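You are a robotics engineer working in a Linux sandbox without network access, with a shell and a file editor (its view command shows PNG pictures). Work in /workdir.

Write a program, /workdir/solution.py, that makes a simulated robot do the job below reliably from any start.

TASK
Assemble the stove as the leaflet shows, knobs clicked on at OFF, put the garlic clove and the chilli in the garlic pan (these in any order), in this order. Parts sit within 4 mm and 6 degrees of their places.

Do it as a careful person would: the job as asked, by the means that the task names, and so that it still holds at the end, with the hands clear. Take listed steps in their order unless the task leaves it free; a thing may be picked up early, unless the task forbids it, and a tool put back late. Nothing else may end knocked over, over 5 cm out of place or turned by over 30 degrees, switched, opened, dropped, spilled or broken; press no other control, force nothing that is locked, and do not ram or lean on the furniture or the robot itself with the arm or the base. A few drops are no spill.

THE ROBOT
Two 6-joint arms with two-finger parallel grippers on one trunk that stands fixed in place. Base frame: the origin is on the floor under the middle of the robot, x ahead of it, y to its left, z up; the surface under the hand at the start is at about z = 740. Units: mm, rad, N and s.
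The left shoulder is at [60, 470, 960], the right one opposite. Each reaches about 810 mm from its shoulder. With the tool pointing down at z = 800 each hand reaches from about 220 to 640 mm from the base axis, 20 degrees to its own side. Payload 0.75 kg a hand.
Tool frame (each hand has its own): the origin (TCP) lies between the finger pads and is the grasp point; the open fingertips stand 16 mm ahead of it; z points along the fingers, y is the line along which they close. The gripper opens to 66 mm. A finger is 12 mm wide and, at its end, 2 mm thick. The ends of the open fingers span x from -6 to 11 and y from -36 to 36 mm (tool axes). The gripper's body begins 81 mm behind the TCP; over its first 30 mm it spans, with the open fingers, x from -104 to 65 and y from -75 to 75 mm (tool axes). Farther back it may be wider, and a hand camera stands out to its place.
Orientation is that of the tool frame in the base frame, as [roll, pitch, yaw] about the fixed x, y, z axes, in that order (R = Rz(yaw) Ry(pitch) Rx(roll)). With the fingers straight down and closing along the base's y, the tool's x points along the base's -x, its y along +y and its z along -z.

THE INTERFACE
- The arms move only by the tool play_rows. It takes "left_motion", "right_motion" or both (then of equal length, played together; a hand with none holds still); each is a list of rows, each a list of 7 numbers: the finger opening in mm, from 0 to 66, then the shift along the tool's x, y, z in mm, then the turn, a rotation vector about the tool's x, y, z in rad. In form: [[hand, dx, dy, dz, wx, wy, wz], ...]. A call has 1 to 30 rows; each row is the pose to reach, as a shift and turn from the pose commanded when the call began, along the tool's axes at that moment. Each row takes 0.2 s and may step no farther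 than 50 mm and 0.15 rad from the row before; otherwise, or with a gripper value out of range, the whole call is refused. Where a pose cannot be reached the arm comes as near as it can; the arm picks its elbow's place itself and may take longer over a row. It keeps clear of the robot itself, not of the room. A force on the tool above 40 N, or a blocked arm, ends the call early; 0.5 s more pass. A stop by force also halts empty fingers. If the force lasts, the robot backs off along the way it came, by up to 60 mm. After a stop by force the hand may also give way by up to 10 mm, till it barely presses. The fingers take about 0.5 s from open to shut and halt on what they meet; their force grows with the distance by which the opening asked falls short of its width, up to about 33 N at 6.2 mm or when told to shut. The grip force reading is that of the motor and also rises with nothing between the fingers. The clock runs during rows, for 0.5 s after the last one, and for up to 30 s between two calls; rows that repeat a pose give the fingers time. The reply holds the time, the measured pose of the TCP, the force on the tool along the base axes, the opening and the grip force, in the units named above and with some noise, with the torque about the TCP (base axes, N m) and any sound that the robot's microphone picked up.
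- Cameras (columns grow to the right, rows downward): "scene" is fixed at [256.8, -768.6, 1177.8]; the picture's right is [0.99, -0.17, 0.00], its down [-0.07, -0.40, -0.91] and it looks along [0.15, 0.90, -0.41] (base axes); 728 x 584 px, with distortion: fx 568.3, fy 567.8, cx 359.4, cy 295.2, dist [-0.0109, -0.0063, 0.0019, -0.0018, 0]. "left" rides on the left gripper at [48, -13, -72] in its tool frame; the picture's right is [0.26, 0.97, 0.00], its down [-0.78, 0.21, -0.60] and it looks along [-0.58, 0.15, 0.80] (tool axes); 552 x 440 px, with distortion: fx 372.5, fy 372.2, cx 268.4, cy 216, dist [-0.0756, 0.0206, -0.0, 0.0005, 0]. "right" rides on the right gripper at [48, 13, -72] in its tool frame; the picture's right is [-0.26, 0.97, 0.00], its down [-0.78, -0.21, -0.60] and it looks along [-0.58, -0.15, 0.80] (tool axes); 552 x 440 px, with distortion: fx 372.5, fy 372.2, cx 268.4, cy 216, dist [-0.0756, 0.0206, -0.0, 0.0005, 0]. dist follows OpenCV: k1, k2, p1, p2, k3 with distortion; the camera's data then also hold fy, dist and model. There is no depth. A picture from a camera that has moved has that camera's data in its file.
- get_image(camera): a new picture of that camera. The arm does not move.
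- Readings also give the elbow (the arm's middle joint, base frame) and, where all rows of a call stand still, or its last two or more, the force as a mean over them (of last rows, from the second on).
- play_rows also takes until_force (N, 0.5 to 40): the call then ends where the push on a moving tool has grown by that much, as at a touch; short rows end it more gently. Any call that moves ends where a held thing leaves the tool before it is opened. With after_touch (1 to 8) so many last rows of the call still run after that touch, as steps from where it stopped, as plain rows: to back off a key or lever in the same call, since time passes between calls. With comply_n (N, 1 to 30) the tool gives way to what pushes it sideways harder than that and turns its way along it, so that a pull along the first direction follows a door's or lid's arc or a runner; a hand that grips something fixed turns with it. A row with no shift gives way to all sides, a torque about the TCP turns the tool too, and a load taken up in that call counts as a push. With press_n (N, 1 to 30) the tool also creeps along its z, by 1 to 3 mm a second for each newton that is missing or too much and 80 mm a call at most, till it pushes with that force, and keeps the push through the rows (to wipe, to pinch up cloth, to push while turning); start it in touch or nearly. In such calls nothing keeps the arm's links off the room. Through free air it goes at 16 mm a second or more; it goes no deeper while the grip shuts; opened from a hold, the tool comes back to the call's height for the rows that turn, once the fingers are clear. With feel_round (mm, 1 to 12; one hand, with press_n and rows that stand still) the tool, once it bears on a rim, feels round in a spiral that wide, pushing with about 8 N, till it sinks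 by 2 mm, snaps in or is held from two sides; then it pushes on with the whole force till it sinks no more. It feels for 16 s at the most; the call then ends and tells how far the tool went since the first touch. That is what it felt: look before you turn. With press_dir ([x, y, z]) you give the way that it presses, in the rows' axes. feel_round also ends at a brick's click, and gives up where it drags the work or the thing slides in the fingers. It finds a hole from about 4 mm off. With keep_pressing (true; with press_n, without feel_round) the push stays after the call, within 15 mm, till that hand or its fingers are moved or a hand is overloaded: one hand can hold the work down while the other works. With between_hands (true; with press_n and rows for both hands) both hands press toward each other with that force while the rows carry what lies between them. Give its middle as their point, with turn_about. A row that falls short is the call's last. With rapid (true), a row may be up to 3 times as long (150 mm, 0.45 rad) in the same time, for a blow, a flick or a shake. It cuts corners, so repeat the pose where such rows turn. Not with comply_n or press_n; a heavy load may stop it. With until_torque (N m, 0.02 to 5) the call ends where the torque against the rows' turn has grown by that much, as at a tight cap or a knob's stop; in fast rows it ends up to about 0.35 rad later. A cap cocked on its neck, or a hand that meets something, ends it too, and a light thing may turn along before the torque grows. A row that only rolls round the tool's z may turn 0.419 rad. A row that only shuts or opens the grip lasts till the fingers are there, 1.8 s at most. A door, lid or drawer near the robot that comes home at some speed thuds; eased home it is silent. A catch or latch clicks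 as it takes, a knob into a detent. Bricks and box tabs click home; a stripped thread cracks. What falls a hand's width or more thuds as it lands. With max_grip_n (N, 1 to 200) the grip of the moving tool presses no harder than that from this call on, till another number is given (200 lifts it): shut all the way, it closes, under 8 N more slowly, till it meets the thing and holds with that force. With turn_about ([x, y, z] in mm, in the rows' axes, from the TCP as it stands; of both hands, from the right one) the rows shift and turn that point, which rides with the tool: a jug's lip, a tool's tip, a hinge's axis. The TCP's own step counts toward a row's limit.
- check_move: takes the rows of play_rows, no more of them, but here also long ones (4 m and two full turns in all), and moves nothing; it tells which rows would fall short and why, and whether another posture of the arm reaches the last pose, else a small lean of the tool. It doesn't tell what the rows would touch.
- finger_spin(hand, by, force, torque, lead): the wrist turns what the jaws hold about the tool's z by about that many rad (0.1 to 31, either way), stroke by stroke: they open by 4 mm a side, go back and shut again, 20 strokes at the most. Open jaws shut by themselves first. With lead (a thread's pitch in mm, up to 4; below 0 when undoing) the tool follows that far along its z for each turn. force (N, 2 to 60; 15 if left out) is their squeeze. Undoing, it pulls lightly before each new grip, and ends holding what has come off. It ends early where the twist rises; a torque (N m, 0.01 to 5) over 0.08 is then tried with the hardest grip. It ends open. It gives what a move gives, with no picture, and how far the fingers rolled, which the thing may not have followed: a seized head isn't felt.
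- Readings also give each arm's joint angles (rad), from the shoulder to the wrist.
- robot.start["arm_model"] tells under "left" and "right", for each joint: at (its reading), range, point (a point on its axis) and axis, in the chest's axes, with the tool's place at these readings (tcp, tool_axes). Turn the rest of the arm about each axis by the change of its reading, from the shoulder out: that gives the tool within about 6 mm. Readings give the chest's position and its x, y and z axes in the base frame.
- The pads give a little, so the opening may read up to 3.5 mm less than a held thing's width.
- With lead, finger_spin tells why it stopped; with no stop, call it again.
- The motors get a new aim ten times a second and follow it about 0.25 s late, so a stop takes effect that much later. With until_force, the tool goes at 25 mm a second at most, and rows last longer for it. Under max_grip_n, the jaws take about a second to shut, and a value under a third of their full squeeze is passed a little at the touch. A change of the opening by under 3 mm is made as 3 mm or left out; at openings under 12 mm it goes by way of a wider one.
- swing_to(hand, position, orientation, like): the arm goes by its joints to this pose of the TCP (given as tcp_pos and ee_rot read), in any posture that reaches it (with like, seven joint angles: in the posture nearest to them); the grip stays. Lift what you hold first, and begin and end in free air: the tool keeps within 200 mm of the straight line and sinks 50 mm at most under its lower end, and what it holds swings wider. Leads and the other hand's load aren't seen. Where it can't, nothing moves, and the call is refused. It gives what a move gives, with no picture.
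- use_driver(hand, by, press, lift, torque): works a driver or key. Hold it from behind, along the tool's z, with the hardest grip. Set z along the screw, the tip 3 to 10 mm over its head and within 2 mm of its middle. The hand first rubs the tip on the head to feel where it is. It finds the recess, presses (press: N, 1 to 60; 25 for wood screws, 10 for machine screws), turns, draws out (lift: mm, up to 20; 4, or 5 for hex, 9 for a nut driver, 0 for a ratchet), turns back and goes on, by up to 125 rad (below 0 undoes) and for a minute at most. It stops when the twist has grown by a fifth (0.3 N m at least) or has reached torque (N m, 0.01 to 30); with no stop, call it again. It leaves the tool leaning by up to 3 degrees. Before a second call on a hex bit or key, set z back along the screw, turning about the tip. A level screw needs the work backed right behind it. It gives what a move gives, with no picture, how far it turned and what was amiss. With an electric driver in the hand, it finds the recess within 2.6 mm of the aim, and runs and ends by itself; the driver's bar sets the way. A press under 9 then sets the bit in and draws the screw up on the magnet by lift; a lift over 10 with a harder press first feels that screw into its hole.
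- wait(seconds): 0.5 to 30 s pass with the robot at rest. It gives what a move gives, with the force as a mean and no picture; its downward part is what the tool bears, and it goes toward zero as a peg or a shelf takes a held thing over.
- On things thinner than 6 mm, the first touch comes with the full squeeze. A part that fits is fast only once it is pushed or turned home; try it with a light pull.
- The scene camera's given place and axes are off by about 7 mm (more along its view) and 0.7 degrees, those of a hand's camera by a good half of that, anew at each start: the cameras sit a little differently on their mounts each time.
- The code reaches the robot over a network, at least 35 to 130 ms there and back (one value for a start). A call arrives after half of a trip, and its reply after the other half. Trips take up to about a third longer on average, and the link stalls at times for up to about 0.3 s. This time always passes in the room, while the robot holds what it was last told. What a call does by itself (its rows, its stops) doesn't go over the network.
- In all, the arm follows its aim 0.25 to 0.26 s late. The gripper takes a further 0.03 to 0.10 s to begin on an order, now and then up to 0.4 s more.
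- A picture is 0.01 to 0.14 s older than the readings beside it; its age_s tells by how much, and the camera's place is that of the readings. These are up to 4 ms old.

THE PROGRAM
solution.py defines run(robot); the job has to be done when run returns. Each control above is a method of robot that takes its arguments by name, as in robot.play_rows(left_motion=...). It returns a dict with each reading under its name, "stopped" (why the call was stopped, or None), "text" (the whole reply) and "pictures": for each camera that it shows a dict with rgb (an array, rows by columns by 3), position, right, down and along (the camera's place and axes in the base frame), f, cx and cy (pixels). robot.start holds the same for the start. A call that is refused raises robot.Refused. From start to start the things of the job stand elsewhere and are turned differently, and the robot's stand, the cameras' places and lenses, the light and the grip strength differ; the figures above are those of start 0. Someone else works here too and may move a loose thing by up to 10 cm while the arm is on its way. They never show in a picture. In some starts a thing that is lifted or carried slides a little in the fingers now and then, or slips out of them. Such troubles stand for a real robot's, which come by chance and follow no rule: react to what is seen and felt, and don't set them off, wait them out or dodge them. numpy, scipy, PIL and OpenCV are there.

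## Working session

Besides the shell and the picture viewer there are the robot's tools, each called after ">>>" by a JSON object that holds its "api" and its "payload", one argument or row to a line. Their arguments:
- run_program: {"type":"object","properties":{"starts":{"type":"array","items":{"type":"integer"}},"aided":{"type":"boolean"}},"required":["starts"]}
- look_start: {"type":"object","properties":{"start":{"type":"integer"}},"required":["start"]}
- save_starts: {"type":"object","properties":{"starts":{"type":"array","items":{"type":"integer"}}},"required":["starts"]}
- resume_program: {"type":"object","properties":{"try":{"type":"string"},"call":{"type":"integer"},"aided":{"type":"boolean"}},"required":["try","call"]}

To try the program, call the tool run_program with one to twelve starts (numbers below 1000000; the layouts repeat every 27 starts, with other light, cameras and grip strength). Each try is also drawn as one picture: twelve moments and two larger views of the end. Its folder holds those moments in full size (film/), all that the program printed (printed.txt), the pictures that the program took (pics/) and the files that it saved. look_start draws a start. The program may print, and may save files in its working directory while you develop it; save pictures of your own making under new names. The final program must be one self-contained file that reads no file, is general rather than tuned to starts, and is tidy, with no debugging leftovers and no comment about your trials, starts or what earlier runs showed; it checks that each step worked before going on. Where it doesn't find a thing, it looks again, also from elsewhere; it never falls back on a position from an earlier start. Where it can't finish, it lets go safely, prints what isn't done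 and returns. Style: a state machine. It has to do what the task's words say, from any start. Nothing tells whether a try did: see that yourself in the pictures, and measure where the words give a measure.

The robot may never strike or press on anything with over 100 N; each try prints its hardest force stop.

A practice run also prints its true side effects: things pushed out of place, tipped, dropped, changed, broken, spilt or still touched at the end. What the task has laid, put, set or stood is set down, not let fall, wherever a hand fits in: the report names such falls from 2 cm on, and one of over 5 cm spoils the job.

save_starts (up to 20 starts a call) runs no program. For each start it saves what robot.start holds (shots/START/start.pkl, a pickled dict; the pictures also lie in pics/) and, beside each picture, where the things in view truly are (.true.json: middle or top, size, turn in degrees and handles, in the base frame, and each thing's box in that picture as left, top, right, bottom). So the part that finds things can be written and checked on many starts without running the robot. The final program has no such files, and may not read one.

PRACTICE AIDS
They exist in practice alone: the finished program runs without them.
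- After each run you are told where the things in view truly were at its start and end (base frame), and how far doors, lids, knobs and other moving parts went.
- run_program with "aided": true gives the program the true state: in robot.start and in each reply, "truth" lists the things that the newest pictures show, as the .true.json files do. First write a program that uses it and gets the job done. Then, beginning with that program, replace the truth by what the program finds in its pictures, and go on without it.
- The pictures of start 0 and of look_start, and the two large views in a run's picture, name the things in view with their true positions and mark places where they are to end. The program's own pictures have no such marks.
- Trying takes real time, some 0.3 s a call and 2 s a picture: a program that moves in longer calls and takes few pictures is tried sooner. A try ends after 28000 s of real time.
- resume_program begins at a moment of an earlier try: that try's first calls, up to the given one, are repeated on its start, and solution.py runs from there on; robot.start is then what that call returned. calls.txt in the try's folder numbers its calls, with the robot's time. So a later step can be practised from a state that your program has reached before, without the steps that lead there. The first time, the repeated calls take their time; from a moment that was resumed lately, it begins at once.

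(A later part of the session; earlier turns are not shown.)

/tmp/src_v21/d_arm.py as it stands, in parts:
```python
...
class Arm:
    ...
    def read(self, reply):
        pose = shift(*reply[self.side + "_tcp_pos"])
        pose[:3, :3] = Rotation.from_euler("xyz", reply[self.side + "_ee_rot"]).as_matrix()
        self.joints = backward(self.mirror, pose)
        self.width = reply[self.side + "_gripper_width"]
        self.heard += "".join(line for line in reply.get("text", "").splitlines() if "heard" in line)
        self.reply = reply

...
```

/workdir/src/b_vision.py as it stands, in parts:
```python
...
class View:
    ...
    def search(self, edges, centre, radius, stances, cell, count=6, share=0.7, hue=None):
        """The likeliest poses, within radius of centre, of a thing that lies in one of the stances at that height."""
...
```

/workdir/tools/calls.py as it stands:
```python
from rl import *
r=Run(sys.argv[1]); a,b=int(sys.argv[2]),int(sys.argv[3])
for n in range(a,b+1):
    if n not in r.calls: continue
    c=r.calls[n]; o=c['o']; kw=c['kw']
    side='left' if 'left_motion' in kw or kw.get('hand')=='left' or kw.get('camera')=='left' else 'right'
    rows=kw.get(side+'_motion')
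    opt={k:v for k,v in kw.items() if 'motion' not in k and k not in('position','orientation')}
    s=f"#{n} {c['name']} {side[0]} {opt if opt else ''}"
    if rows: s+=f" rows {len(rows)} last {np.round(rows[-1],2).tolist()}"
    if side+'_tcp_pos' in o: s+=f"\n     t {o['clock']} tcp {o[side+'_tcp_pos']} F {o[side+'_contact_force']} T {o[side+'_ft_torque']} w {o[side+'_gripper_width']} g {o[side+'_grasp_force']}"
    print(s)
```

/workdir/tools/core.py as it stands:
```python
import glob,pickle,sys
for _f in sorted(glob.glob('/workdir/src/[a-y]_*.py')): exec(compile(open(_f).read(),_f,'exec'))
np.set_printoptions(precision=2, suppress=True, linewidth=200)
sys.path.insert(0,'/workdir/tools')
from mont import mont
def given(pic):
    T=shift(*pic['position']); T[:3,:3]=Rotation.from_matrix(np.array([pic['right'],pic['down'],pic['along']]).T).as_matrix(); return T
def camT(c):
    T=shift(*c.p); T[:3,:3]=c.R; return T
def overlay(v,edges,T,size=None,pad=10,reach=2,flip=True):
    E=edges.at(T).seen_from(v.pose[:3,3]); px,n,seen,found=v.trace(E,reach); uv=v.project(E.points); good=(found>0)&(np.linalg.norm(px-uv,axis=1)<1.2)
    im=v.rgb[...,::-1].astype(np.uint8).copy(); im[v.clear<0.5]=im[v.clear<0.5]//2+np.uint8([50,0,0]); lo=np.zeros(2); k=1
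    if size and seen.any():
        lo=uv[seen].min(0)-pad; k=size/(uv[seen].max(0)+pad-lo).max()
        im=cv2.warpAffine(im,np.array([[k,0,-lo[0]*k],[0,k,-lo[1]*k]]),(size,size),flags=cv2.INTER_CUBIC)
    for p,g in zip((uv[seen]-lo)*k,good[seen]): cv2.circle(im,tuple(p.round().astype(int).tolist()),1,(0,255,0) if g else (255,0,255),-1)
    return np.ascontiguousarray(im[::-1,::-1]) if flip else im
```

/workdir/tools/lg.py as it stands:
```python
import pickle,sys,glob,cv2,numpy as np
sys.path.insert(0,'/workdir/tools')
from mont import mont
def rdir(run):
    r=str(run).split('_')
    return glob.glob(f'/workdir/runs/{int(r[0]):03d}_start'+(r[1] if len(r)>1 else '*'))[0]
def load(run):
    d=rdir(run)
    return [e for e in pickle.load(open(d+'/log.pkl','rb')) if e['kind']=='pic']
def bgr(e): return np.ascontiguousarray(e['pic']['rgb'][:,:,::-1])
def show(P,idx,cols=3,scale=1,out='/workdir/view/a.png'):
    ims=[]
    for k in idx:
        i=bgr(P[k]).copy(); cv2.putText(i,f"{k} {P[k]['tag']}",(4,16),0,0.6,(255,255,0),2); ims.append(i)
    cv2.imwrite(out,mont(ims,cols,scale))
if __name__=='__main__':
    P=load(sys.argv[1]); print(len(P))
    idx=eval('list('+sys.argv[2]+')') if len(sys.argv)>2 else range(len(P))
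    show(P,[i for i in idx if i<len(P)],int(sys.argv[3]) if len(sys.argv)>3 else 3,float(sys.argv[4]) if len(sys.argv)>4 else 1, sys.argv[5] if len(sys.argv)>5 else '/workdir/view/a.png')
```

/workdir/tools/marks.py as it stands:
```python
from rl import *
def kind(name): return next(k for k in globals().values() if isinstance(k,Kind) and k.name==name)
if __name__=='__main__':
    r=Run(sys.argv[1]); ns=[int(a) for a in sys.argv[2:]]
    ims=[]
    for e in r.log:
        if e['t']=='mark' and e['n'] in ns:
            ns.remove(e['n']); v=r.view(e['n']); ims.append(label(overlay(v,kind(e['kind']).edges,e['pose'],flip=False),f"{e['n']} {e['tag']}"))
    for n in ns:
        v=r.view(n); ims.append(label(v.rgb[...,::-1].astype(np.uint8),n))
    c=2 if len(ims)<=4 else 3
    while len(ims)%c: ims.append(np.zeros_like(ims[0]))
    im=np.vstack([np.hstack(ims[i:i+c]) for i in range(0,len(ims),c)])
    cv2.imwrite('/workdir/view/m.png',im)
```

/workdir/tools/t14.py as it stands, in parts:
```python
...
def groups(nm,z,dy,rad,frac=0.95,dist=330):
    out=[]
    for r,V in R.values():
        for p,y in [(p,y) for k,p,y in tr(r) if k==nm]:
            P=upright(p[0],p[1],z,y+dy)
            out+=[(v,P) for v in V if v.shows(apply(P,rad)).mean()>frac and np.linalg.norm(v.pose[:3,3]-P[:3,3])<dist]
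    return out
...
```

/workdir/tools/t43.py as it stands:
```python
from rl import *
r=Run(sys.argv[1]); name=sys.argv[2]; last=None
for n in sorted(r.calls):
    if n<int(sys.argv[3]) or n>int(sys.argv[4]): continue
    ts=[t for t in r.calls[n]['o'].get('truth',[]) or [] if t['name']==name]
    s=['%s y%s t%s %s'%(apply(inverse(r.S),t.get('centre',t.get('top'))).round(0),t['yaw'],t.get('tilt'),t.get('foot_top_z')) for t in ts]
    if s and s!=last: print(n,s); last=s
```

```bash
cd /workdir/tools && python ev.py 23
```

```text
== 11
[bowl large t1 r 44] #94 DROP (-123 -204 863); #97 SEEK FINISH (-123 -204 863|-6 21 29); LOST
[bowl small t1 r 47] #151 DROP (195 -355 795); #156 EX g0 0.97 mid(187 -360 757) lean 0 T(188 -360 757|0 -87)
[bowl small t2 r 44] #171  0.63 UNSEEN slid (-29 -8 -43|36 9 -5) at (16 -141 830|32 20 10) T(34 -127 863|21 -70) w 6.3; #181  0.49 UNSEEN slid (-29 -8 -43|36 9 -5) at (10 -144 783|33 18 11) T(32 -131 824|14 -72) w 6.9
[large head t1 l 0] #207 DROP (-66 -222 853); #212 EX g1 0.95 mid(-91 -215 834) lean 65 T(-90 -216 834|65 -88)
[large head t2 l 27] #238 EX g0 0.93 mid(-102 -195 832) lean 0 T(-101 -195 832|0 -32)
[large cap he t1 r 8] #326 DROP (-93 -212 833); #332 EX g0 0.96 mid(-95 -215 815) lean 0 T(-93 -215 815|0 158)
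[small cap he t1 l 17] #369 DROP (-92 -384 820); #375 EX g0 0.98 mid(-91 -385 749) lean 0 T(-90 -386 749|0 -89)
[small cap he t2 l 17] #408 feel
[pan support  t1 l 0] #423 DROP (-34 381 795); #428 EX g0 0.84 mid(-36 381 760) lean 0 T(-39 381 761|0 -91)
[knob large t2 l 0] #518 DROP (-98 -188 852); #523 EX g0 0.97 mid(-100 -184 824) lean 0 T(-99 -184 822|0 -48)
[knob small t2 l 0] #577 DROP (-100 -172 850); #582 EX g0 0.97 mid(-102 -172 824) lean 0 T(-101 -172 822|0 -63)
[knob small t3 l 0] #603 STOP ['the left tool went since the first touch: [-1.1, 0.7, -8]', 'in row 10 (left hand): it sank and bears again,; #604 feel
[spoon t1 r 9] #620 DROP (-30 -176 878); #626 EX g0 0.86 mid(-31 -179 851) lean 0 T(-29 -178 849|0 -15)
[pan small t1 l 30] #673 DROP (186 -43 879); #678 EXAMINE g0 0.97 mid(240 -35 770) lean 0 -> None T(242 -33 744| -103); #676 SEEK FINISH (186 -43 879|1 -6 -104); LOST
[garlic pan t2 l 0] #757 DROP (-1 -127 870); #763 EX g0 0.82 mid(21 -110 797) lean 0 T(20 -109 799|36 68); #769 PLAN -> SEEK; #772 EXAMINE g0 0.76 mid(16 -105 856) lean 0 -> None T(20 -109 799|36 68); #779 EXAMINE g0 0.72 mid(71 -18 856) lean 0 -> None T(20 -109 799|36 68); #788 EX g0 0.82 mid(21 -110 796) lean 0 T(20 -109 799|36 68); #794 PLAN -> SEEK; #797 EXAMINE g1 0.79 mid(18 -115 856) lean 0 -> None T(20 -109 799|36 68); #804 EX g0 0.82 mid(21 -110 797) lean 0 T(20 -109 799|36 68); #810 PLAN -> SEEK; #813 EX g0 0.82 mid(21 -110 797) lean 0 T(20 -109 799|36 68); #819 PLAN -> SEEK; #822 EXAMINE g1 0.82 mid(18 -110 856) lean 0 -> None T(20 -109 799|36 68); #829 EX g0 0.84 mid(21 -110 796) lean 0 T(20 -109 799|36 68); #835 PLAN -> SEEK; #839 EX g0 0.82 mid(21 -110 797) lean 0 T(20 -109 799|36 68); #845 PLAN -> SEEK; #848 EXAMINE g0 0.72 mid(83 -12 819) lean 0 -> None T(20 -109 799|36 68);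 #855 EXAMINE g0 0.72 mid(71 -18 856) lean 0 -> None T(20 -109 799|36 68); #862 EX g0 0.82 mid(21 -110 797) lean 0 T(20 -109 799|36 68); #868 PLAN -> SEEK; #871 EX g0 0.83 mid(21 -110 797) lean 0 T(20 -109 799|36 68); #877 PLAN -> SEEK; #880 EX g0 0.82 mid(21 -110 797) lean 0 T(20 -109 799|36 68); #886 PLAN -> FINISH; SKIP
[chilli pan t1 r 9] #896 DROP (-123 -185 860); #902 EX g0 0.99 mid(-123 -186 821) lean 0 T(-122 -185 818|0 47)
[chilli pan t2 l 0] #916  0.63 UNSEEN slid (0 -0 -0|-0 -0 -0) at (12 -124 871|0 -0 75) T(13 -122 877|0 76) w 17.5; JUDGE BAD drip bowl [   0. -259.    0.] yaw 0 tilt 0; pan [ 207.   97. -104.] yaw 22 tilt None; garlic clove [-15.  21. -57.] yaw 0 tilt 36; chilli [-25.   5. -15.] yaw 0 tilt 21 worst 259 stove [0. 0.] t=2296
== 12
[large head t1 l 8] #194 DROP (14 54 860); #199 EX g1 0.92 mid(27 31 835) lean 66 T(27 31 835|66 -42)
[large head t2 l 41] #227 EX g0 0.90 mid(-100 -195 831) lean 1 T(-100 -196 832|0 -127)
[small head t1 r 18] #267 DROP (-83 -208 832); #273 EX g0 0.94 mid(-84 -207 831) lean 0 T(-83 -207 832|0 -29)
[small head t2 l 0] #300 STOP ['the left tool went since the first touch: [-0.1, 0.3, -6]', 'in row 10 (left hand): it sank and bears again,; #301 feel
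[large cap he t1 r 0] #316 DROP (33 -467 776); #321 EX g1 0.93 mid(31 -469 756) lean 16 T(34 -466 749|0 -89)
[large cap he t2 r 2] #344 EX g1 0.93 mid(34 -469 754) lean 16 T(36 -467 749|0 -132)
[large cap he t3 r 8] #370 EX g0 0.84 mid(56 -351 755) lean 0 T(57 -351 749|0 34)
[small cap he t1 r 0] #425 DROP (-78 -336 836); #430 EX g0 0.96 mid(-80 -337 754) lean 0 T(-78 -337 749|0 -85)
[pan support  t1 l 0] #501 DROP (-4 359 872); #506 EX g0 0.86 mid(-5 361 764) lean 3 T(-7 362 765|3 -97)
[knob large t1 r 0] #546 DROP (-70 -463 828); #551 EX g0 0.98 mid(-70 -462 763) lean 0 T(-68 -462 756|0 -64)
[knob large t3 l 0] #583 STOP ['in row 6 (left hand): the held thing left the tool; ']; #583 blocked [   0.  -272    2] [ 0 -0 -0]; #590 EX g0 0.99 mid(-105 -180 823) lean 0 T(-104 -181 822|0 -33)
[knob small t1 r 0] #633 DROP (-93 -215 840); #639 EX g0 0.96 mid(-96 -214 823) lean 0 T(-94 -215 822|0 -92)
[spoon t2 l 0] CHECK FAILED PLAN 1.15
[spoon t3 l 0] #736 DROP (-1 4 870); #741 EX g0 1.00 mid(-2 -1 816) lean 0 T(-3 -1 816|0 -90)
[pan small t1 l 29] #759 DROP (287 27 768); #764 EX g0 0.95 mid(287 30 771) lean 1 T(287 33 744| -82)
[pan small t2 l 29] CHECK FAILED CENTRE 1.74; #805 CENTRE CHECK (35 -130 844|0 0 -125); CHECK FAILED CENTRE 1.62; #825 CENTRE CHECK (35 -130 844|0 0 -125); CHECK FAILED PLAN 1.49
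[pan small t5 l 29] CHECK FAILED CENTRE 1.86; #880 CENTRE CHECK (35 -130 844|0 0 -125); CHECK FAILED CENTRE 1.88; #901 CENTRE CHECK (35 -130 844|0 0 -125); CHECK FAILED PLAN 1.72
[pan small t8 l 29] CHECK FAILED CENTRE 2.19; #961 CENTRE CHECK (35 -130 844|0 0 -125); CHECK FAILED CENTRE 1.84; #984 CENTRE CHECK (35 -130 844|0 0 -125); CHECK FAILED PLAN 1.65; #1007 PLAN -> FINISH; SKIP
[garlic pan t1 r 0] #1018  0.55 UNSEEN slid (-1 0 -0|0 0 -0) at (-117 -178 839|-0 -0 -0) T(-116 -179 849|3 9) w 17.5
[garlic pan t2 l 0] #1037 DROP (29 -106 880); #1042 EX g0 0.96 mid(49 -155 854) lean 0 T(51 -153 856|66 33)
[chilli pan t1 r 0] #1060 DROP (10 -305 927); #1065 EX g0 0.98 mid(10 -305 753) lean 0 T(12 -304 752|0 5); #1070 PLAN -> SEEK; #1074 EX g0 0.98 mid(10 -304 752) lean 0 T(12 -304 752|0 5); #1080 PLAN -> SEEK; #1083 EX g0 0.98 mid(10 -305 752) lean 0 T(12 -304 752|0 5); #1088 PLAN -> SEEK; #1091 EX g0 0.97 mid(10 -305 753) lean 0 T(12 -304 752|0 5); #1096 PLAN -> SEEK; #1099 EX g0 0.99 mid(10 -304 752) lean 0 T(12 -304 752|0 5); #1105 PLAN -> SEEK; #1108 EX g0 0.98 mid(10 -305 752) lean 0 T(12 -304 752|0 5); #1113 PLAN -> SEEK; #1117 EX g0 0.99 mid(10 -304 752) lean 0 T(12 -304 752|0 5); #1122 PLAN -> SEEK; #1125 EX g0 0.98 mid(10 -305 753) lean 0 T(12 -304 752|0 5); #1130 PLAN -> SEEK; #1133 EX g0 0.98 mid(10 -305 752) lean 0 T(12 -304 752|0 5); #1138 PLAN -> SEEK; #1141 EX g0 0.98 mid(10 -305 753) lean 0 T(12 -304 752|0 5); #1146 PLAN -> FINISH; SKIP; #1151  NONE 0.08 (35 -130 809|-0 0 -1) T(36 -130 827|0 180); #1153  NONE 0.08 (35 -130 809|-0 0 -1) T(36 -130 827|0 180); #1155  NONE 0.12 (35 -130 809|-0 0 -1) T(36 -130 827|0 180); #1158  NONE 0.06 (35 -130 809|-0 0 -1) T(36 -130 827|0 180); #1147 REVIEW CHECK (35 -130 809|-0 0 -1); #1160  NONE 0.07 (35 -130 809|-0 0 -1) T(36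 -130 827|0 180); #1162  NONE 0.07 (35 -130 809|-0 0 -1) T(36 -130 827|0 180); #1164  NONE 0.12 (35 -130 809|-0 0 -1) T(36 -130 827|0 180); #1167  NONE 0.05 (35 -130 809|-0 0 -1) T(36 -130 827|0 180); CHECK FAILED SEEK 0.28; #1168 SEEK FINISH (35 -130 809|-0 0 -1); LOST; #1222  NONE 0.10 (34 -127 792|-0 -0 45) T(37 -129 805|0 -38); #1224  NONE 0.22 (34 -127 792|-0 -0 45) T(37 -129 805|0 -38); #1226  NONE 0.16 (34 -127 792|-0 -0 45) T(37 -129 805|0 -38); #1229  NONE 0.24 (34 -127 792|-0 -0 45) T(37 -129 805|0 -38); #1221 REVIEW CHECK (34 -127 792|-0 -0 45); #1231  NONE 0.14 (34 -127 792|-0 -0 45) T(37 -129 805|0 -38); #1233  NONE 0.20 (34 -127 792|-0 -0 45) T(37 -129 805|0 -38); #1235  NONE 0.17 (34 -127 792|-0 -0 45) T(37 -129 805|0 -38); #1238  NONE 0.23 (34 -127 792|-0 -0 45) T(37 -129 805|0 -38); CHECK FAILED SEEK 0.72; #1262 EXAMINE g1 0.56 mid(39 129 780) lean 17 -> None T(34 128 805|0 -4); #1239 SEEK FINISH (34 -127 792|-0 -0 45); LOST; #1298  NONE 0.01 (35 -129 821|1 -0 30) T(36 -130 827|0 -55); #1300  NONE 0.02 (35 -129 821|1 -0 30) T(36 -130 827|0 -55); #1302  NONE 0.01 (35 -129 821|1 -0 30) T(36 -130 827|0 -55); #1305  NONE 0.00 (35 -129 821|1 -0 30) T(36 -130 827|0 -55); #1297 REVIEW CHECK (35 -129 821|1 -0 30); #1307  NONE 0.03 (35 -129 821|1 -0 30) T(36 -130 827|0 -55); #1309  NONE 0.02 (35 -129 821|1 -0 30) T(36 -130 827|0 -55); #1311  NONE 0.01 (35 -129 821|1 -0 30) T(36 -130 827|0 -55); #1314  NONE 0.00 (35 -129 821|1 -0 30) T(36 -130 827|0 -55); CHECK FAILED SEEK 0.41; #1318 EXAMINE g1 0.65 mid(60 -180 767) lean 52 -> None T(36 -130 827|0 -55); #1324 EXAMINE g1 0.58 mid(91 -43 833) lean 75 -> None T(36 -130 827|0 -55) . . . .; #1377 EX g1 0.82 mid(-89 -1 823) lean 90 T(36 -130 827|0 -55)
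[small cap he t4 l 17] #1385  NONE 0.54 (-89 4 822|-0 -57 -0) T(36 -130 827|0 -55); #1388 EXAMINE g1 0.86 mid(-85 2 766) lean 89 -> None T(36 -130 827|0 -55); #1394 EXAMINE g1 0.85 mid(-90 -1 832) lean 86 -> None T(36 -130 827|0 -55) . . . . . . . . .; #1386 SEEK FINISH (-89 4 822|-0 -57 -0); LOST; #1507  NONE 0.12 (35 -129 784|-0 0 15) T(36 -130 807|0 -13); #1509  NONE 0.11 (35 -129 784|-0 0 15) T(36 -130 807|0 -13); #1511  NONE 0.10 (35 -129 784|-0 0 15) T(36 -130 807|0 -13); #1514  NONE 0.18 (35 -129 784|-0 0 15) T(36 -130 807|0 -13); #1506 REVIEW CHECK (35 -129 784|-0 0 15); #1516  NONE 0.21 (35 -129 784|-0 0 15) T(36 -130 807|0 -13); #1518  NONE 0.11 (35 -129 784|-0 0 15) T(36 -130 807|0 -13); #1520  NONE 0.09 (35 -129 784|-0 0 15) T(36 -130 807|0 -13); #1523  NONE 0.16 (35 -129 784|-0 0 15) T(36 -130 807|0 -13); CHECK FAILED SEEK 0.13; #1527 EXAMINE g1 0.65 mid(-38 -36 774) lean 103 -> None T(36 -130 807|0 -13); #1534 EXAMINE g1 0.58 mid(-37 -43 814) lean 110 -> None T(36 -130 807|0 -13) . . . . . . . . . . . . . . . . . . . . . .; #1524 SEEK FINISH (35 -129 784|-0 0 15); LOST; JUDGE BAD pan [ 4. -3.  0.] yaw 6 tilt None; chilli [ -23. -174. -104.] yaw 0 tilt 0 worst 5 stove [0. 0.] t=4654
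== 14
[bowl large t2 l 47] #113 DROP (-112 -198 856); #118 EX g0 0.91 mid(-121 -196 825) lean 0 T(-121 -197 823|0 -66)
[bowl large t3 l 47] #134 STOP ['in row 8 (left hand): the held thing left the tool; ']; #134 blocked [ -98 -297   29] [-1  0 -0]; #140 EX g0 0.91 mid(-117 -175 830) lean 3 T(-117 -177 829|7 -67)
[bowl small t1 r 44] #186 DROP (173 -325 860); #191 EX g0 0.98 mid(171 -341 758) lean 0 T(172 -341 757|0 -82)
[bowl small t2 r 44] #205 STOP ['in row 11 (right hand): the held thing left the tool; ']; #205 blocked [ 137 -224   19] [-0 -0 -2]; #211 EX g0 0.96 mid(167 -409 757) lean 0 T(168 -410 757|0 -80)
[bowl small t3 r 44] #218  NONE 0.06 (167 -409 744|0 0 -0) T(89 -377 757|0 -77); #221 EX g0 0.94 mid(88 -377 756) lean 0 T(89 -377 757|0 -77)
[large head t1 l 0] #276 DROP (-66 -314 830); #282 EX g0 0.98 mid(-66 -314 766) lean 0 T(-66 -315 766|0 -92)
[small head t2 l 0] #355 DROP (-107 -194 850); #360 EXAMINE g1 0.94 mid(-98 -174 766) lean 170 -> None T(-109 -189 832|0 -46); #367 EX g0 0.92 mid(-109 -189 832) lean 0 T(-109 -189 832|0 -46)
[large cap he t1 r 8] #409 DROP (29 -484 785); #414 EX g0 0.91 mid(30 -486 750) lean 0 T(30 -487 749|0 -92)
[small cap he t1 l 17] #477 DROP (-54 -364 846); #483 EX g0 0.95 mid(-54 -366 751) lean 0 T(-53 -367 749|0 -91)
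[pan support  t1 l 0] #558 DROP (170 285 880); #563 EX g1 0.88 mid(165 299 795) lean 24 T(163 300 796|24 -107)
[knob large t2 l 0] #629 DROP (-103 22 845); #634 EX g0 0.85 mid(-99 17 831) lean 0 T(-99 13 828|14 -81)
[knob large t3 l 0] #642  NONE 0.84 (-99 16 818|-0 -0 -173) T(-99 13 828|14 -81); #645 EX g1 0.80 mid(-99 14 826) lean 16 T(-99 13 828|14 -81)
[knob large t4 l 14] #671 EX g0 0.96 mid(-13 373 759) lean 0 T(-16 374 756|0 52)
[knob small t1 r 9] #710 DROP (-81 -450 826); #715 EX g0 0.98 mid(-84 -451 757) lean 0 T(-83 -453 756|0 -111)
[pan small t1 l 29] #818  0.65 UNSEEN slid (0 -6 -11|7 2 -3) at (28 -127 921|-2 -7 -129) T(39 -126 928| -120) w 2.8; #823  0.65 UNSEEN slid (2 -2 -2|1 -1 -2) at (39 -134 881|1 0 -123) T(46 -128 878| -116) w 2.8; CHECK FAILED CENTRE 3.42; #841 CENTRE CHECK (35 -130 844|0 0 -125); CHECK FAILED CENTRE 3.26; #865 CENTRE CHECK (35 -130 844|0 0 -125); CHECK FAILED PLAN 3.07
[pan small t4 l 29] #892 DROP (39 -120 859); #897 EXAMINE g0 0.98 mid(35 -124 875) lean 0 -> None T(36 -123 848| -123); #920 EXAMINE g0 0.67? mid(43 145 767) lean 0 -> None T(36 -123 848| -123) .; #895 SEEK FINISH (39 -120 859|1 -6 -126); LOST
[garlic pan t1 r 9] #969 DROP (102 -486 797); #974 EX g0 1.00 mid(101 -488 758) lean 0 T(104 -489 753|0 -22)
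[chilli pan t1 r 9] #1046  0.68 UNSEEN slid (3 0 1|-0 -0 0) at (-123 -185 833|0 0 60) T(-124 -185 841|0 67) w 17.2
[chilli pan t2 l 0] #1065  0.47 UNSEEN slid (-1 0 1|-0 0 -0) at (58 -128 875|-0 0 91) T(58 -127 883|6 92) w 17.3; #1066 blocked [-1 -3  7] [-1 -0 11]; #1067 TRY_AGAIN CARRY (58 -128 875|-0 0 91); #1069  0.37 UNSEEN slid (-1 0 1|-0 0 -0) at (54 -131 872|0 0 90) T(54 -131 882|10 95) w 17.3; #1070 blocked [-0 -1  8. ] [-3  0 14]; #1071 TRY_AGAIN CARRY (54 -131 872|0 0 90); #1073  0.41 UNSEEN slid (-1 0 1|-0 0 -0) at (56 -130 872|-0 0 90) T(57 -129 881|10 95) w 17.3; #1086  NONE 0.00 (58 -129 847|0 0 90) T(56 -104 858|81 141); #1092  NONE 0.54 (34 -130 808|0 -0 90) T(34 -129 827|0 180); #1094  NONE 0.51 (34 -130 808|0 -0 90) T(34 -129 827|0 180); #1096  NONE 0.48 (34 -130 808|0 -0 90) T(34 -129 827|0 180); #1099  NONE 0.46 (34 -130 808|0 -0 90) T(34 -129 827|0 180); #1089 REVIEW CHECK (34 -130 808|0 -0 90); #1101  NONE 0.52 (34 -130 808|0 -0 90) T(34 -129 827|0 180); #1103  NONE 0.49 (34 -130 808|0 -0 90) T(34 -129 827|0 180); #1105  NONE 0.51 (34 -130 808|0 -0 90) T(34 -129 827|0 180); #1108  NONE 0.47 (34 -130 808|0 -0 90) T(34 -129 827|0 180); CHECK FAILED SEEK 0.42; #1116 EXAMINE g0 0.56 mid(34 -129 825) lean 0 -> None T(34 -129 827|0 180); #1153 EXAMINE g1 0.60 mid(241 -364 812) lean 22 -> None T(34 -129 827|0 180); #1109 SEEK FINISH (34 -130 808|0 -0 90); LOST; #1168  NONE 0.60 (35 -127 792|-0 -0 30) T(35 -127 805|0 -49); #1172  NONE 0.58 (35 -127 792|-1 -1 30) T(35 -127 805|0 -49); #1175  NONE 0.59 (35 -127 792|-1 -1 30) T(35 -127 805|0 -49); JUDGE BAD pan [56. 70.  1.] yaw 21 tilt None; garlic clove [-12.  22. -60.] yaw 0 tilt 32 worst 89 stove [0. 0.] t=2656
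== 16
[bowl large t1 r 44] #96 DROP (-2 -362 877); #101 EX g0 0.80 mid(-6 -371 756) lean 1 T(-8 -372 757|0 -93)
[large cap he t1 r 0] #273 DROP (-85 -258 832); #278 EX g2 0.94 mid(-87 -317 754) lean 179 T(-89 -317 749|180 63)
[large cap he t2 r 39] #308 EX g0 0.98 mid(-91 -211 819) lean 1 T(-92 -210 818|5 -146)
[small cap he t1 r 0] #346 DROP (-128 -377 824); #351 EX g0 1.00 mid(-128 -378 749) lean 0 T(-132 -379 749|0 -90)
[pan support  t1 l 0] #412 DROP (107 316 867); #417 EX g1 0.88 mid(109 320 804) lean 22 T(110 320 806|22 -88); #455 DROP (-62 389 775); #460 EX g0 0.81 mid(-63 390 760) lean 0 T(-62 391 761|0 -86)
[knob large t1 r 0] #500 DROP (-103 -238 834); #505 EXAMINE g1 0.87 mid(-84 -262 764) lean 91 -> None T(-85 -262 759|95 89); #515 EXAMINE g1 0.69 mid(-49 -137 832) lean 80 -> None T(-85 -262 759|95 89) . . . . . . . . . . .; #632 EX g0 0.98 mid(-52 -489 757) lean 0 T(-58 -490 756|0 -130)
[knob large t2 r 0] #644 grasp PLAN w 29 0 MISSED
[knob small t1 r 0] #689  NONE 0.00 (-129 -528 744|-0 0 -41) T(-85 -262 759|95 89); #692 EXAMINE g1 0.60 mid(-234 -503 767) lean 55 -> None T(-85 -262 759|95 89); #705 EXAMINE g1 0.72 mid(-238 -552 765) lean 85 -> None T(-85 -262 759|95 89) . . . .; #746 EX g1 0.80 mid(-83 -261 760) lean 95 T(-85 -262 759|95 89)
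[knob small t2 r 34] #772 EX g0 0.95 mid(-101 -196 825) lean 0 T(-102 -196 822|0 89)
[knob small t3 l 0] #794 STOP ['the left tool went since the first touch: [-0.5, 0.9, -7]', 'in row 10 (left hand): it sank and bears again,; #795 feel
[pan small t1 l 29] CHECK FAILED CENTRE 2.13; #892 CENTRE CHECK (35 -130 844|0 0 -125); CHECK FAILED CENTRE 1.94; #911 CENTRE CHECK (35 -130 844|0 0 -125); CHECK FAILED PLAN 1.78
[garlic pan t2 l 0] #986 DROP (-101 -171 911); #991 EX g0 0.95 mid(-101 -172 822) lean 0 T(-101 -171 819|0 5)
[chilli pan t1 r 0] #1027 DROP (-52 -265 934); #1032 EX g1 0.94 mid(-53 -332 751) lean 1 T(-56 -331 750|161 131); #1038 PLAN -> SEEK; #1042 EX g1 0.97 mid(-52 -332 751) lean 1 T(-56 -331 750|161 131); #1048 PLAN -> SEEK; #1051 EX g1 0.96 mid(-53 -332 751) lean 1 T(-56 -331 750|161 131); #1057 PLAN -> SEEK; #1060 EX g1 0.96 mid(-53 -332 751) lean 1 T(-56 -331 750|161 131); #1066 PLAN -> SEEK; #1069 EX g1 0.97 mid(-53 -332 751) lean 1 T(-56 -331 750|161 131); #1075 PLAN -> SEEK; #1078 EX g1 0.97 mid(-52 -332 751) lean 1 T(-56 -331 750|161 131); #1084 PLAN -> SEEK; #1088 EX g1 0.97 mid(-53 -332 751) lean 1 T(-56 -331 750|161 131); #1094 PLAN -> SEEK; #1097 EX g1 0.96 mid(-53 -332 751) lean 1 T(-56 -331 750|161 131); #1103 PLAN -> SEEK; #1106 EX g1 0.96 mid(-53 -332 751) lean 1 T(-56 -331 750|161 131); #1112 PLAN -> SEEK; #1115 EX g1 0.97 mid(-53 -332 751) lean 1 T(-56 -331 750|161 131); #1121 PLAN -> FINISH; SKIP; JUDGE BAD chilli [ -91. -201. -106.] yaw 0 tilt 161 worst 2 stove [0. 0.] t=3005
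```

```bash
cd /workdir/tools && cat > t71.py <<'EOF'
from rl import *
import re
for d in sorted(glob.glob('/workdir/runs/02[1-9]_start*')):
    if len(sys.argv) > 1 and d.split('/')[-1][:3] < sys.argv[1]: continue
    name = '%d_%s' % (int(d.split('/')[-1][:3]), d.split('start')[1]); L = open(d + '/out.txt').read().split('\n'); on = False; out = []
    for l in L:
        if ' PLAN ' in l and ' try ' in l: on = 'PLAN pan on' in l; seen = 0
        if not on: continue
        if ' load ' in l: out.append(' '.join(re.search(r'#(\d+) load d\[[^]]*\] (\S+) .*(slid .*) at (\([^)]*\)) (T\([^)]*\))?', l).groups('')))
        if 'bring 0' in l: out.append('B' + re.search(r'\([^)]*\)', l).group(0)); seen = 1
        if 'track' in l and seen == 1: m = re.search(r'\] (\S+) (\([^)]*\)).* (T\([^)]*\))?$', l); out.append('=> ' + ' '.join(m.groups('')) if m else 'NONE'); seen = 2; print(name, ' | '.join(out[-3:])); out = []
EOF
python t71.py; python marks.py 23_12 $(grep -A14 "PLAN pan on.*try 2" ../runs/023_start12/out.txt | grep -E " load | track" | sed 's/ *#\([0-9]*\).*/\1/') $(grep -A14 "PLAN pan on.*try 1" ../runs/023_start14/out.txt >/dev/null)
```

```text
21_38 542 0.95 slid (-5.4 -5.3 -5.6|3.3 5.2 -1) (31.3 -128.9 876.5|-0.5 -4.6 -126) T(36 -132 878| -122) | B(2.3 -3.5 8.5|-0.4 1.0 0) | => 0.97 (41.8 -136.8 844.3|0.0 -0.2 -125) T(42 -136 848| -121)
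21_38 574 0.91 slid (0.8 -6.8 -3.4|3.5 1.2 -4) (32.9 -130.9 878.2|-0.5 -3.6 -126) T(35 -128 881| -123) | B(0.4 -3.2 7.2|-0.0 0.8 0) | => 0.95 (37.7 -130.8 844.6|-0.1 -0.1 -125) T(38 -129 848| -121)
21_43 572 1.00 slid (-5.5 -7.4 -7.1|4.1 1.5 -4) (36.2 -129.7 877.0|-2.4 -3.5 -125) T(38 -133 880| -124) | B(1.2 -2.1 7.4|-0.0 0.8 0) | => 0.97 (37.7 -133.6 844.0|-0.1 0.1 -125) T(38 -135 848| -124)
21_43 611 0.88 slid (1.9 -5.1 -7.7|2.9 1.7 -2) (36.2 -131.6 876.6|-0.2 -3.4 -125) T(36 -128 883| -124) | B(-0.6 -1.5 3.5|0.2 0.3 -0) | => 0.87 (33.9 -125.6 844.1|-0.1 -0.0 -125) T(34 -126 848| -125)
21_43 643 0.88 slid (-4.7 1.2 -1.2|0.1 1.4 2) (37.6 -132.9 879.9|2.5 -1.5 -122) T(37 -133 878| -120) | B(0.7 -3.0 7.1|-0.3 0.9 0) | => 0.97 (35.0 -132.0 843.9|-0.1 0.0 -125) T(35 -133 848| -123)
21_6 585 0.88 slid (-7.0 1.9 -2.4|3.4 1.0 2) (35.4 -130.6 878.3|-2.6 -2.6 -125) T(35 -132 879| -124) | B(1.8 -3.3 8.1|-0.2 0.9 1) | => 0.97 (34.9 -133.2 844.4|-0.0 -0.1 -124) T(36 -134 848| -124)
21_6 620 0.80 slid (-4.8 -3.2 -3.1|3.1 -0.1 -2) (34.8 -130.4 876.8|-1.2 -2.6 -125) T(34 -131 880| -124) | B(1.4 -2.2 4.0|-0.2 0.5 0) | => 0.96 (35.4 -131.3 844.2|-0.1 -0.0 -125) T(36 -132 848| -124)
21_8 526 0.99 slid (-1.6 -5.7 -3.4|3.4 3.2 -2) (34.1 -128.7 877.3|0.1 -4.6 -126) T(35 -128 879| -125) | B(1.1 -3.0 8.7|-0.2 1.0 -0) | => 0.97 (37.2 -130.9 844.1|-0.1 -0.0 -125) T(37 -131 848| -125)
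23_12 786 0.95 slid (-7.5 0.7 -8.8|7.8 1.3 1) (35.9 -124.6 871.2|-3.5 -7.0 -126) T(37 -128 867| -123) | B(0.8 -3.2 10.4|-0.0 1.1 1) | => 0.98 (35.0 -134.7 844.2|-0.2 -0.1 -124) T(36 -135 848| -124)
23_12 860 0.92 slid (-1.3 -1.8 -7.5|4.4 3.5 0) (33.3 -130.4 873.0|-0.6 -5.1 -126) T(38 -128 879| -122) | B(-0.3 -0.3 6.2|-0.4 0.5 0) | => 0.94 (38.3 -125.7 844.0|-0.1 -0.0 -125) T(39 -126 848| -122)
23_12 939 0.95 slid (-4.2 -3.7 -3.8|2.2 3.3 -2) (32.7 -129.6 877.9|-0.5 -2.3 -126) T(38 -132 880| -120) | B(0.3 -2.8 6.5|0.0 0.7 -0) | => 0.98 (39.1 -133.9 844.2|-0.2 -0.1 -125) T(40 -134 848| -120)
23_14 823 0.65 slid (2.7 -2.3 -2.2|1.0 -1.1 -2) (39.1 -134.5 881.0|1.1 0.0 -123) T(46 -128 878| -116) | B(2.5 -1.4 7.6|-0.6 0.8 -0) | => 0.95 (43.7 -126.5 844.1|0.1 -0.0 -125) T(44 -126 848| -118)
23_16 872 0.93 slid (-5.3 -7.2 -7.9|5.2 -0.2 -3) (36.2 -129.7 874.6|-3.7 -4.0 -124) T(36 -133 878| -124) | B(1.2 -4.2 8.0|0.2 1.0 0) | => 0.98 (36.6 -135.4 844.1|0.1 -0.1 -125) T(37 -136 848| -125)
23_16 948 0.88 slid (-4.2 -3.8 -6.9|5.1 -2.9 -3) (36.4 -127.1 874.8|-4.2 -3.2 -126) T(32 -128 882| -130) | B(1.3 -1.4 4.5|-0.3 0.3 0) | => 0.96 (32.8 -130.6 844.1|0.0 -0.0 -125) T(33 -131 848| -129)
```

View /workdir/view/m.png

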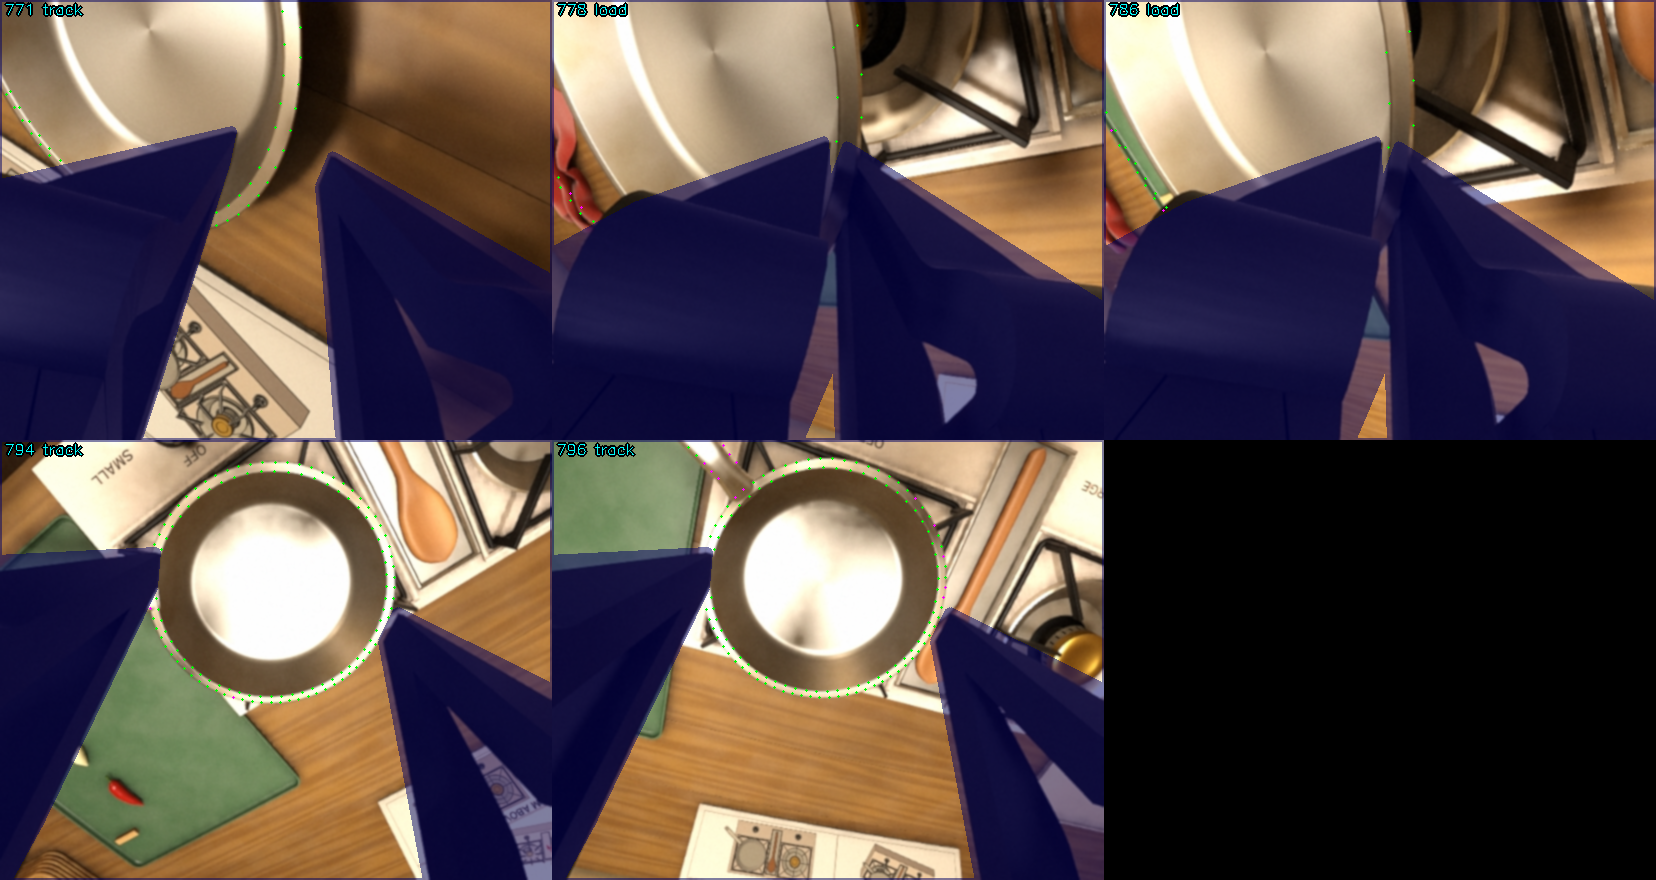

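```bash
cd /workdir/tools && grep -A22 "PLAN pan on.*try 1" ../runs/023_start16/out.txt | cut -c1-170 | head -16; python calls.py 23_16 873 879 | cut -c1-200; python t43.py 23_16 pan 866 884 | head
```

```text
#851 t=2219 PLAN pan on the small burner try 1 left cost 2.3 tilt 29 from (250.5 -22.1 739.8|0.1 0.1 -89) to (35.0 -130.0 844.0|0.0 0.0 -125)
   #853 track d[0. 0. 0.] 1.00 (250.4 -20.1 739.7|-0.1 0.4 -89) was (0.1 -2.0 0.0|0.1 0.1 0) T(251 -22 744| -89)
   #860 grasp CARRY w 3.3 31.7 (0.8 -1.6 -1.1|-0.2 0.3 -0)
   #863 load d[0. 0. 0.] 0.93  slid (-3.2 -9.0 -5.8|2.6 1.3 -4) at (29.0 -124.7 925.0|-0.9 -3.3 -129) T(31 -127 927| -128) w 3.0
     #865 bring 67: (0.2 0.0 66.0|0.0 -0.1 -0) [6.6, -3.1, -4.8]
     #866 bring 49: (-0.7 -0.8 48.0|0.1 0.1 -0) [-0.4, 0.4, -1.4]
     #871 bring 37: (-1.7 -1.5 36.3|0.1 -0.1 0) [1.2, -0.2, -4.7]
   #872 load d[0. 0. 0.] 0.93  slid (-5.3 -7.2 -7.9|5.2 -0.2 -3) at (36.2 -129.7 874.6|-3.7 -4.0 -124) T(36 -133 878| -124) w 3.0
     #875 bring 34: (-1.3 -2.0 34.5|0.1 0.1 -0) [-3.4, 1.4, -4.9]
     #876 bring 4: (1.0 -4.1 9.1|-0.0 0.8 0) [-1.6, 0.5, 3.1]
     #877 bring 0: (1.2 -4.2 8.0|0.2 1.0 0) [-1.1, 0.4, 4.9]
   #881 track d[-0.   0.1 -0. ] 0.98 (36.6 -135.4 844.1|0.1 -0.1 -125) was (-0.4 1.3 -0.1|0.0 0.0 0) T(37 -136 848| -125)
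   #883 track d[0. 0. 0.] 0.96 (36.5 -136.2 844.3|0.1 0.1 -124) was (0.0 0.7 -0.2|0.1 -0.1 -1) T(37 -136 848| -125)
#884 RELOCATE False (410.3 230.5 0.0|0.0 0.0 0)
   CHECK FAILED CENTRE 2.13
#892 CENTRE CHECK (35.0 -130.0 844.0|0.0 0.0 -125)
#873 play_rows l  rows 2 last [0.0, -0.2, 5.24, 8.03, -0.0, 0.04, -0.02]
     t 2280.4 tcp [482.5, 169.1, 909.8] F [-5.8, 3.2, -3.3] T [0.3, -0.24, -0.02] w 3.0 g 32.2
#874 play_rows l  rows 2 last [0.0, 0.09, -5.56, -4.0, 0.01, -0.01, 0.02]
     t 2281.4 tcp [482.5, 167.6, 911.0] F [-2.3, 0.6, -4.2] T [0.4, -0.16, 0.0] w 3.0 g 31.6
#875 play_rows l  rows 2 last [0.0, -0.64, 0.24, -0.1, -0.0, -0.0, -0.01]
     t 2282.5 tcp [482.5, 167.4, 911.2] F [-3.4, 1.4, -4.9] T [0.3, -0.26, -0.03] w 3.0 g 32.0
#876 play_rows l  rows 8 last [0.0, 5.45, 23.88, 32.12, -0.0, 0.01, -0.01]
     t 2284.7 tcp [484.8, 165.8, 885.1] F [-1.6, 0.5, 3.1] T [-0.04, 0.23, -0.13] w 2.7 g 32.0
#877 play_rows l  rows 3 last [0.0, 0.14, 3.25, 1.99, -0.0, -0.0, 0.0]
     t 2285.9 tcp [485.1, 165.8, 883.6] F [-1.1, 0.4, 4.9] T [-0.22, 0.38, -0.18] w 3.0 g 31.9
#878 play_rows l {'max_grip_n': 200.0} rows 4 last [26.0, -3.02, -6.0, -7.14, 0.01, -0.01, 0.01]
     t 2287.4 tcp [484.5, 166.5, 882.4] F [-1.8, 0.5, -1.0] T [0.0, -0.04, 0.0] w 25.8 g 0.1
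#879 play_rows l  rows 7 last [26.0, -1.73, -3.82, -52.9, -0.0, -0.01, 0.01]
     t 2289.4 tcp [488.3, 188.1, 921.5] F [0.7, -1.1, -2.1] T [-0.05, -0.07, -0.02] w 25.8 g 0.1
866 ['[  38. -133.  890.] y-123.0 tNone None']
867 ['[  39. -132.  877.] y-123.0 tNone None']
868 ['[  38. -133.  880.] y-123.0 tNone None']
869 ['[  36. -132.  878.] y-123.0 tNone None']
870 ['[  39. -133.  878.] y-123.0 tNone None']
871 ['[  37. -133.  878.] y-123.0 tNone None']
872 ['[  36. -133.  878.] y-123.0 tNone None']
873 ['[  35. -132.  873.] y-124.0 tNone None']
874 ['[  35. -134.  875.] y-124.0 tNone None']
876 ['[  36. -136.  851.] y-124.0 tNone None']
```

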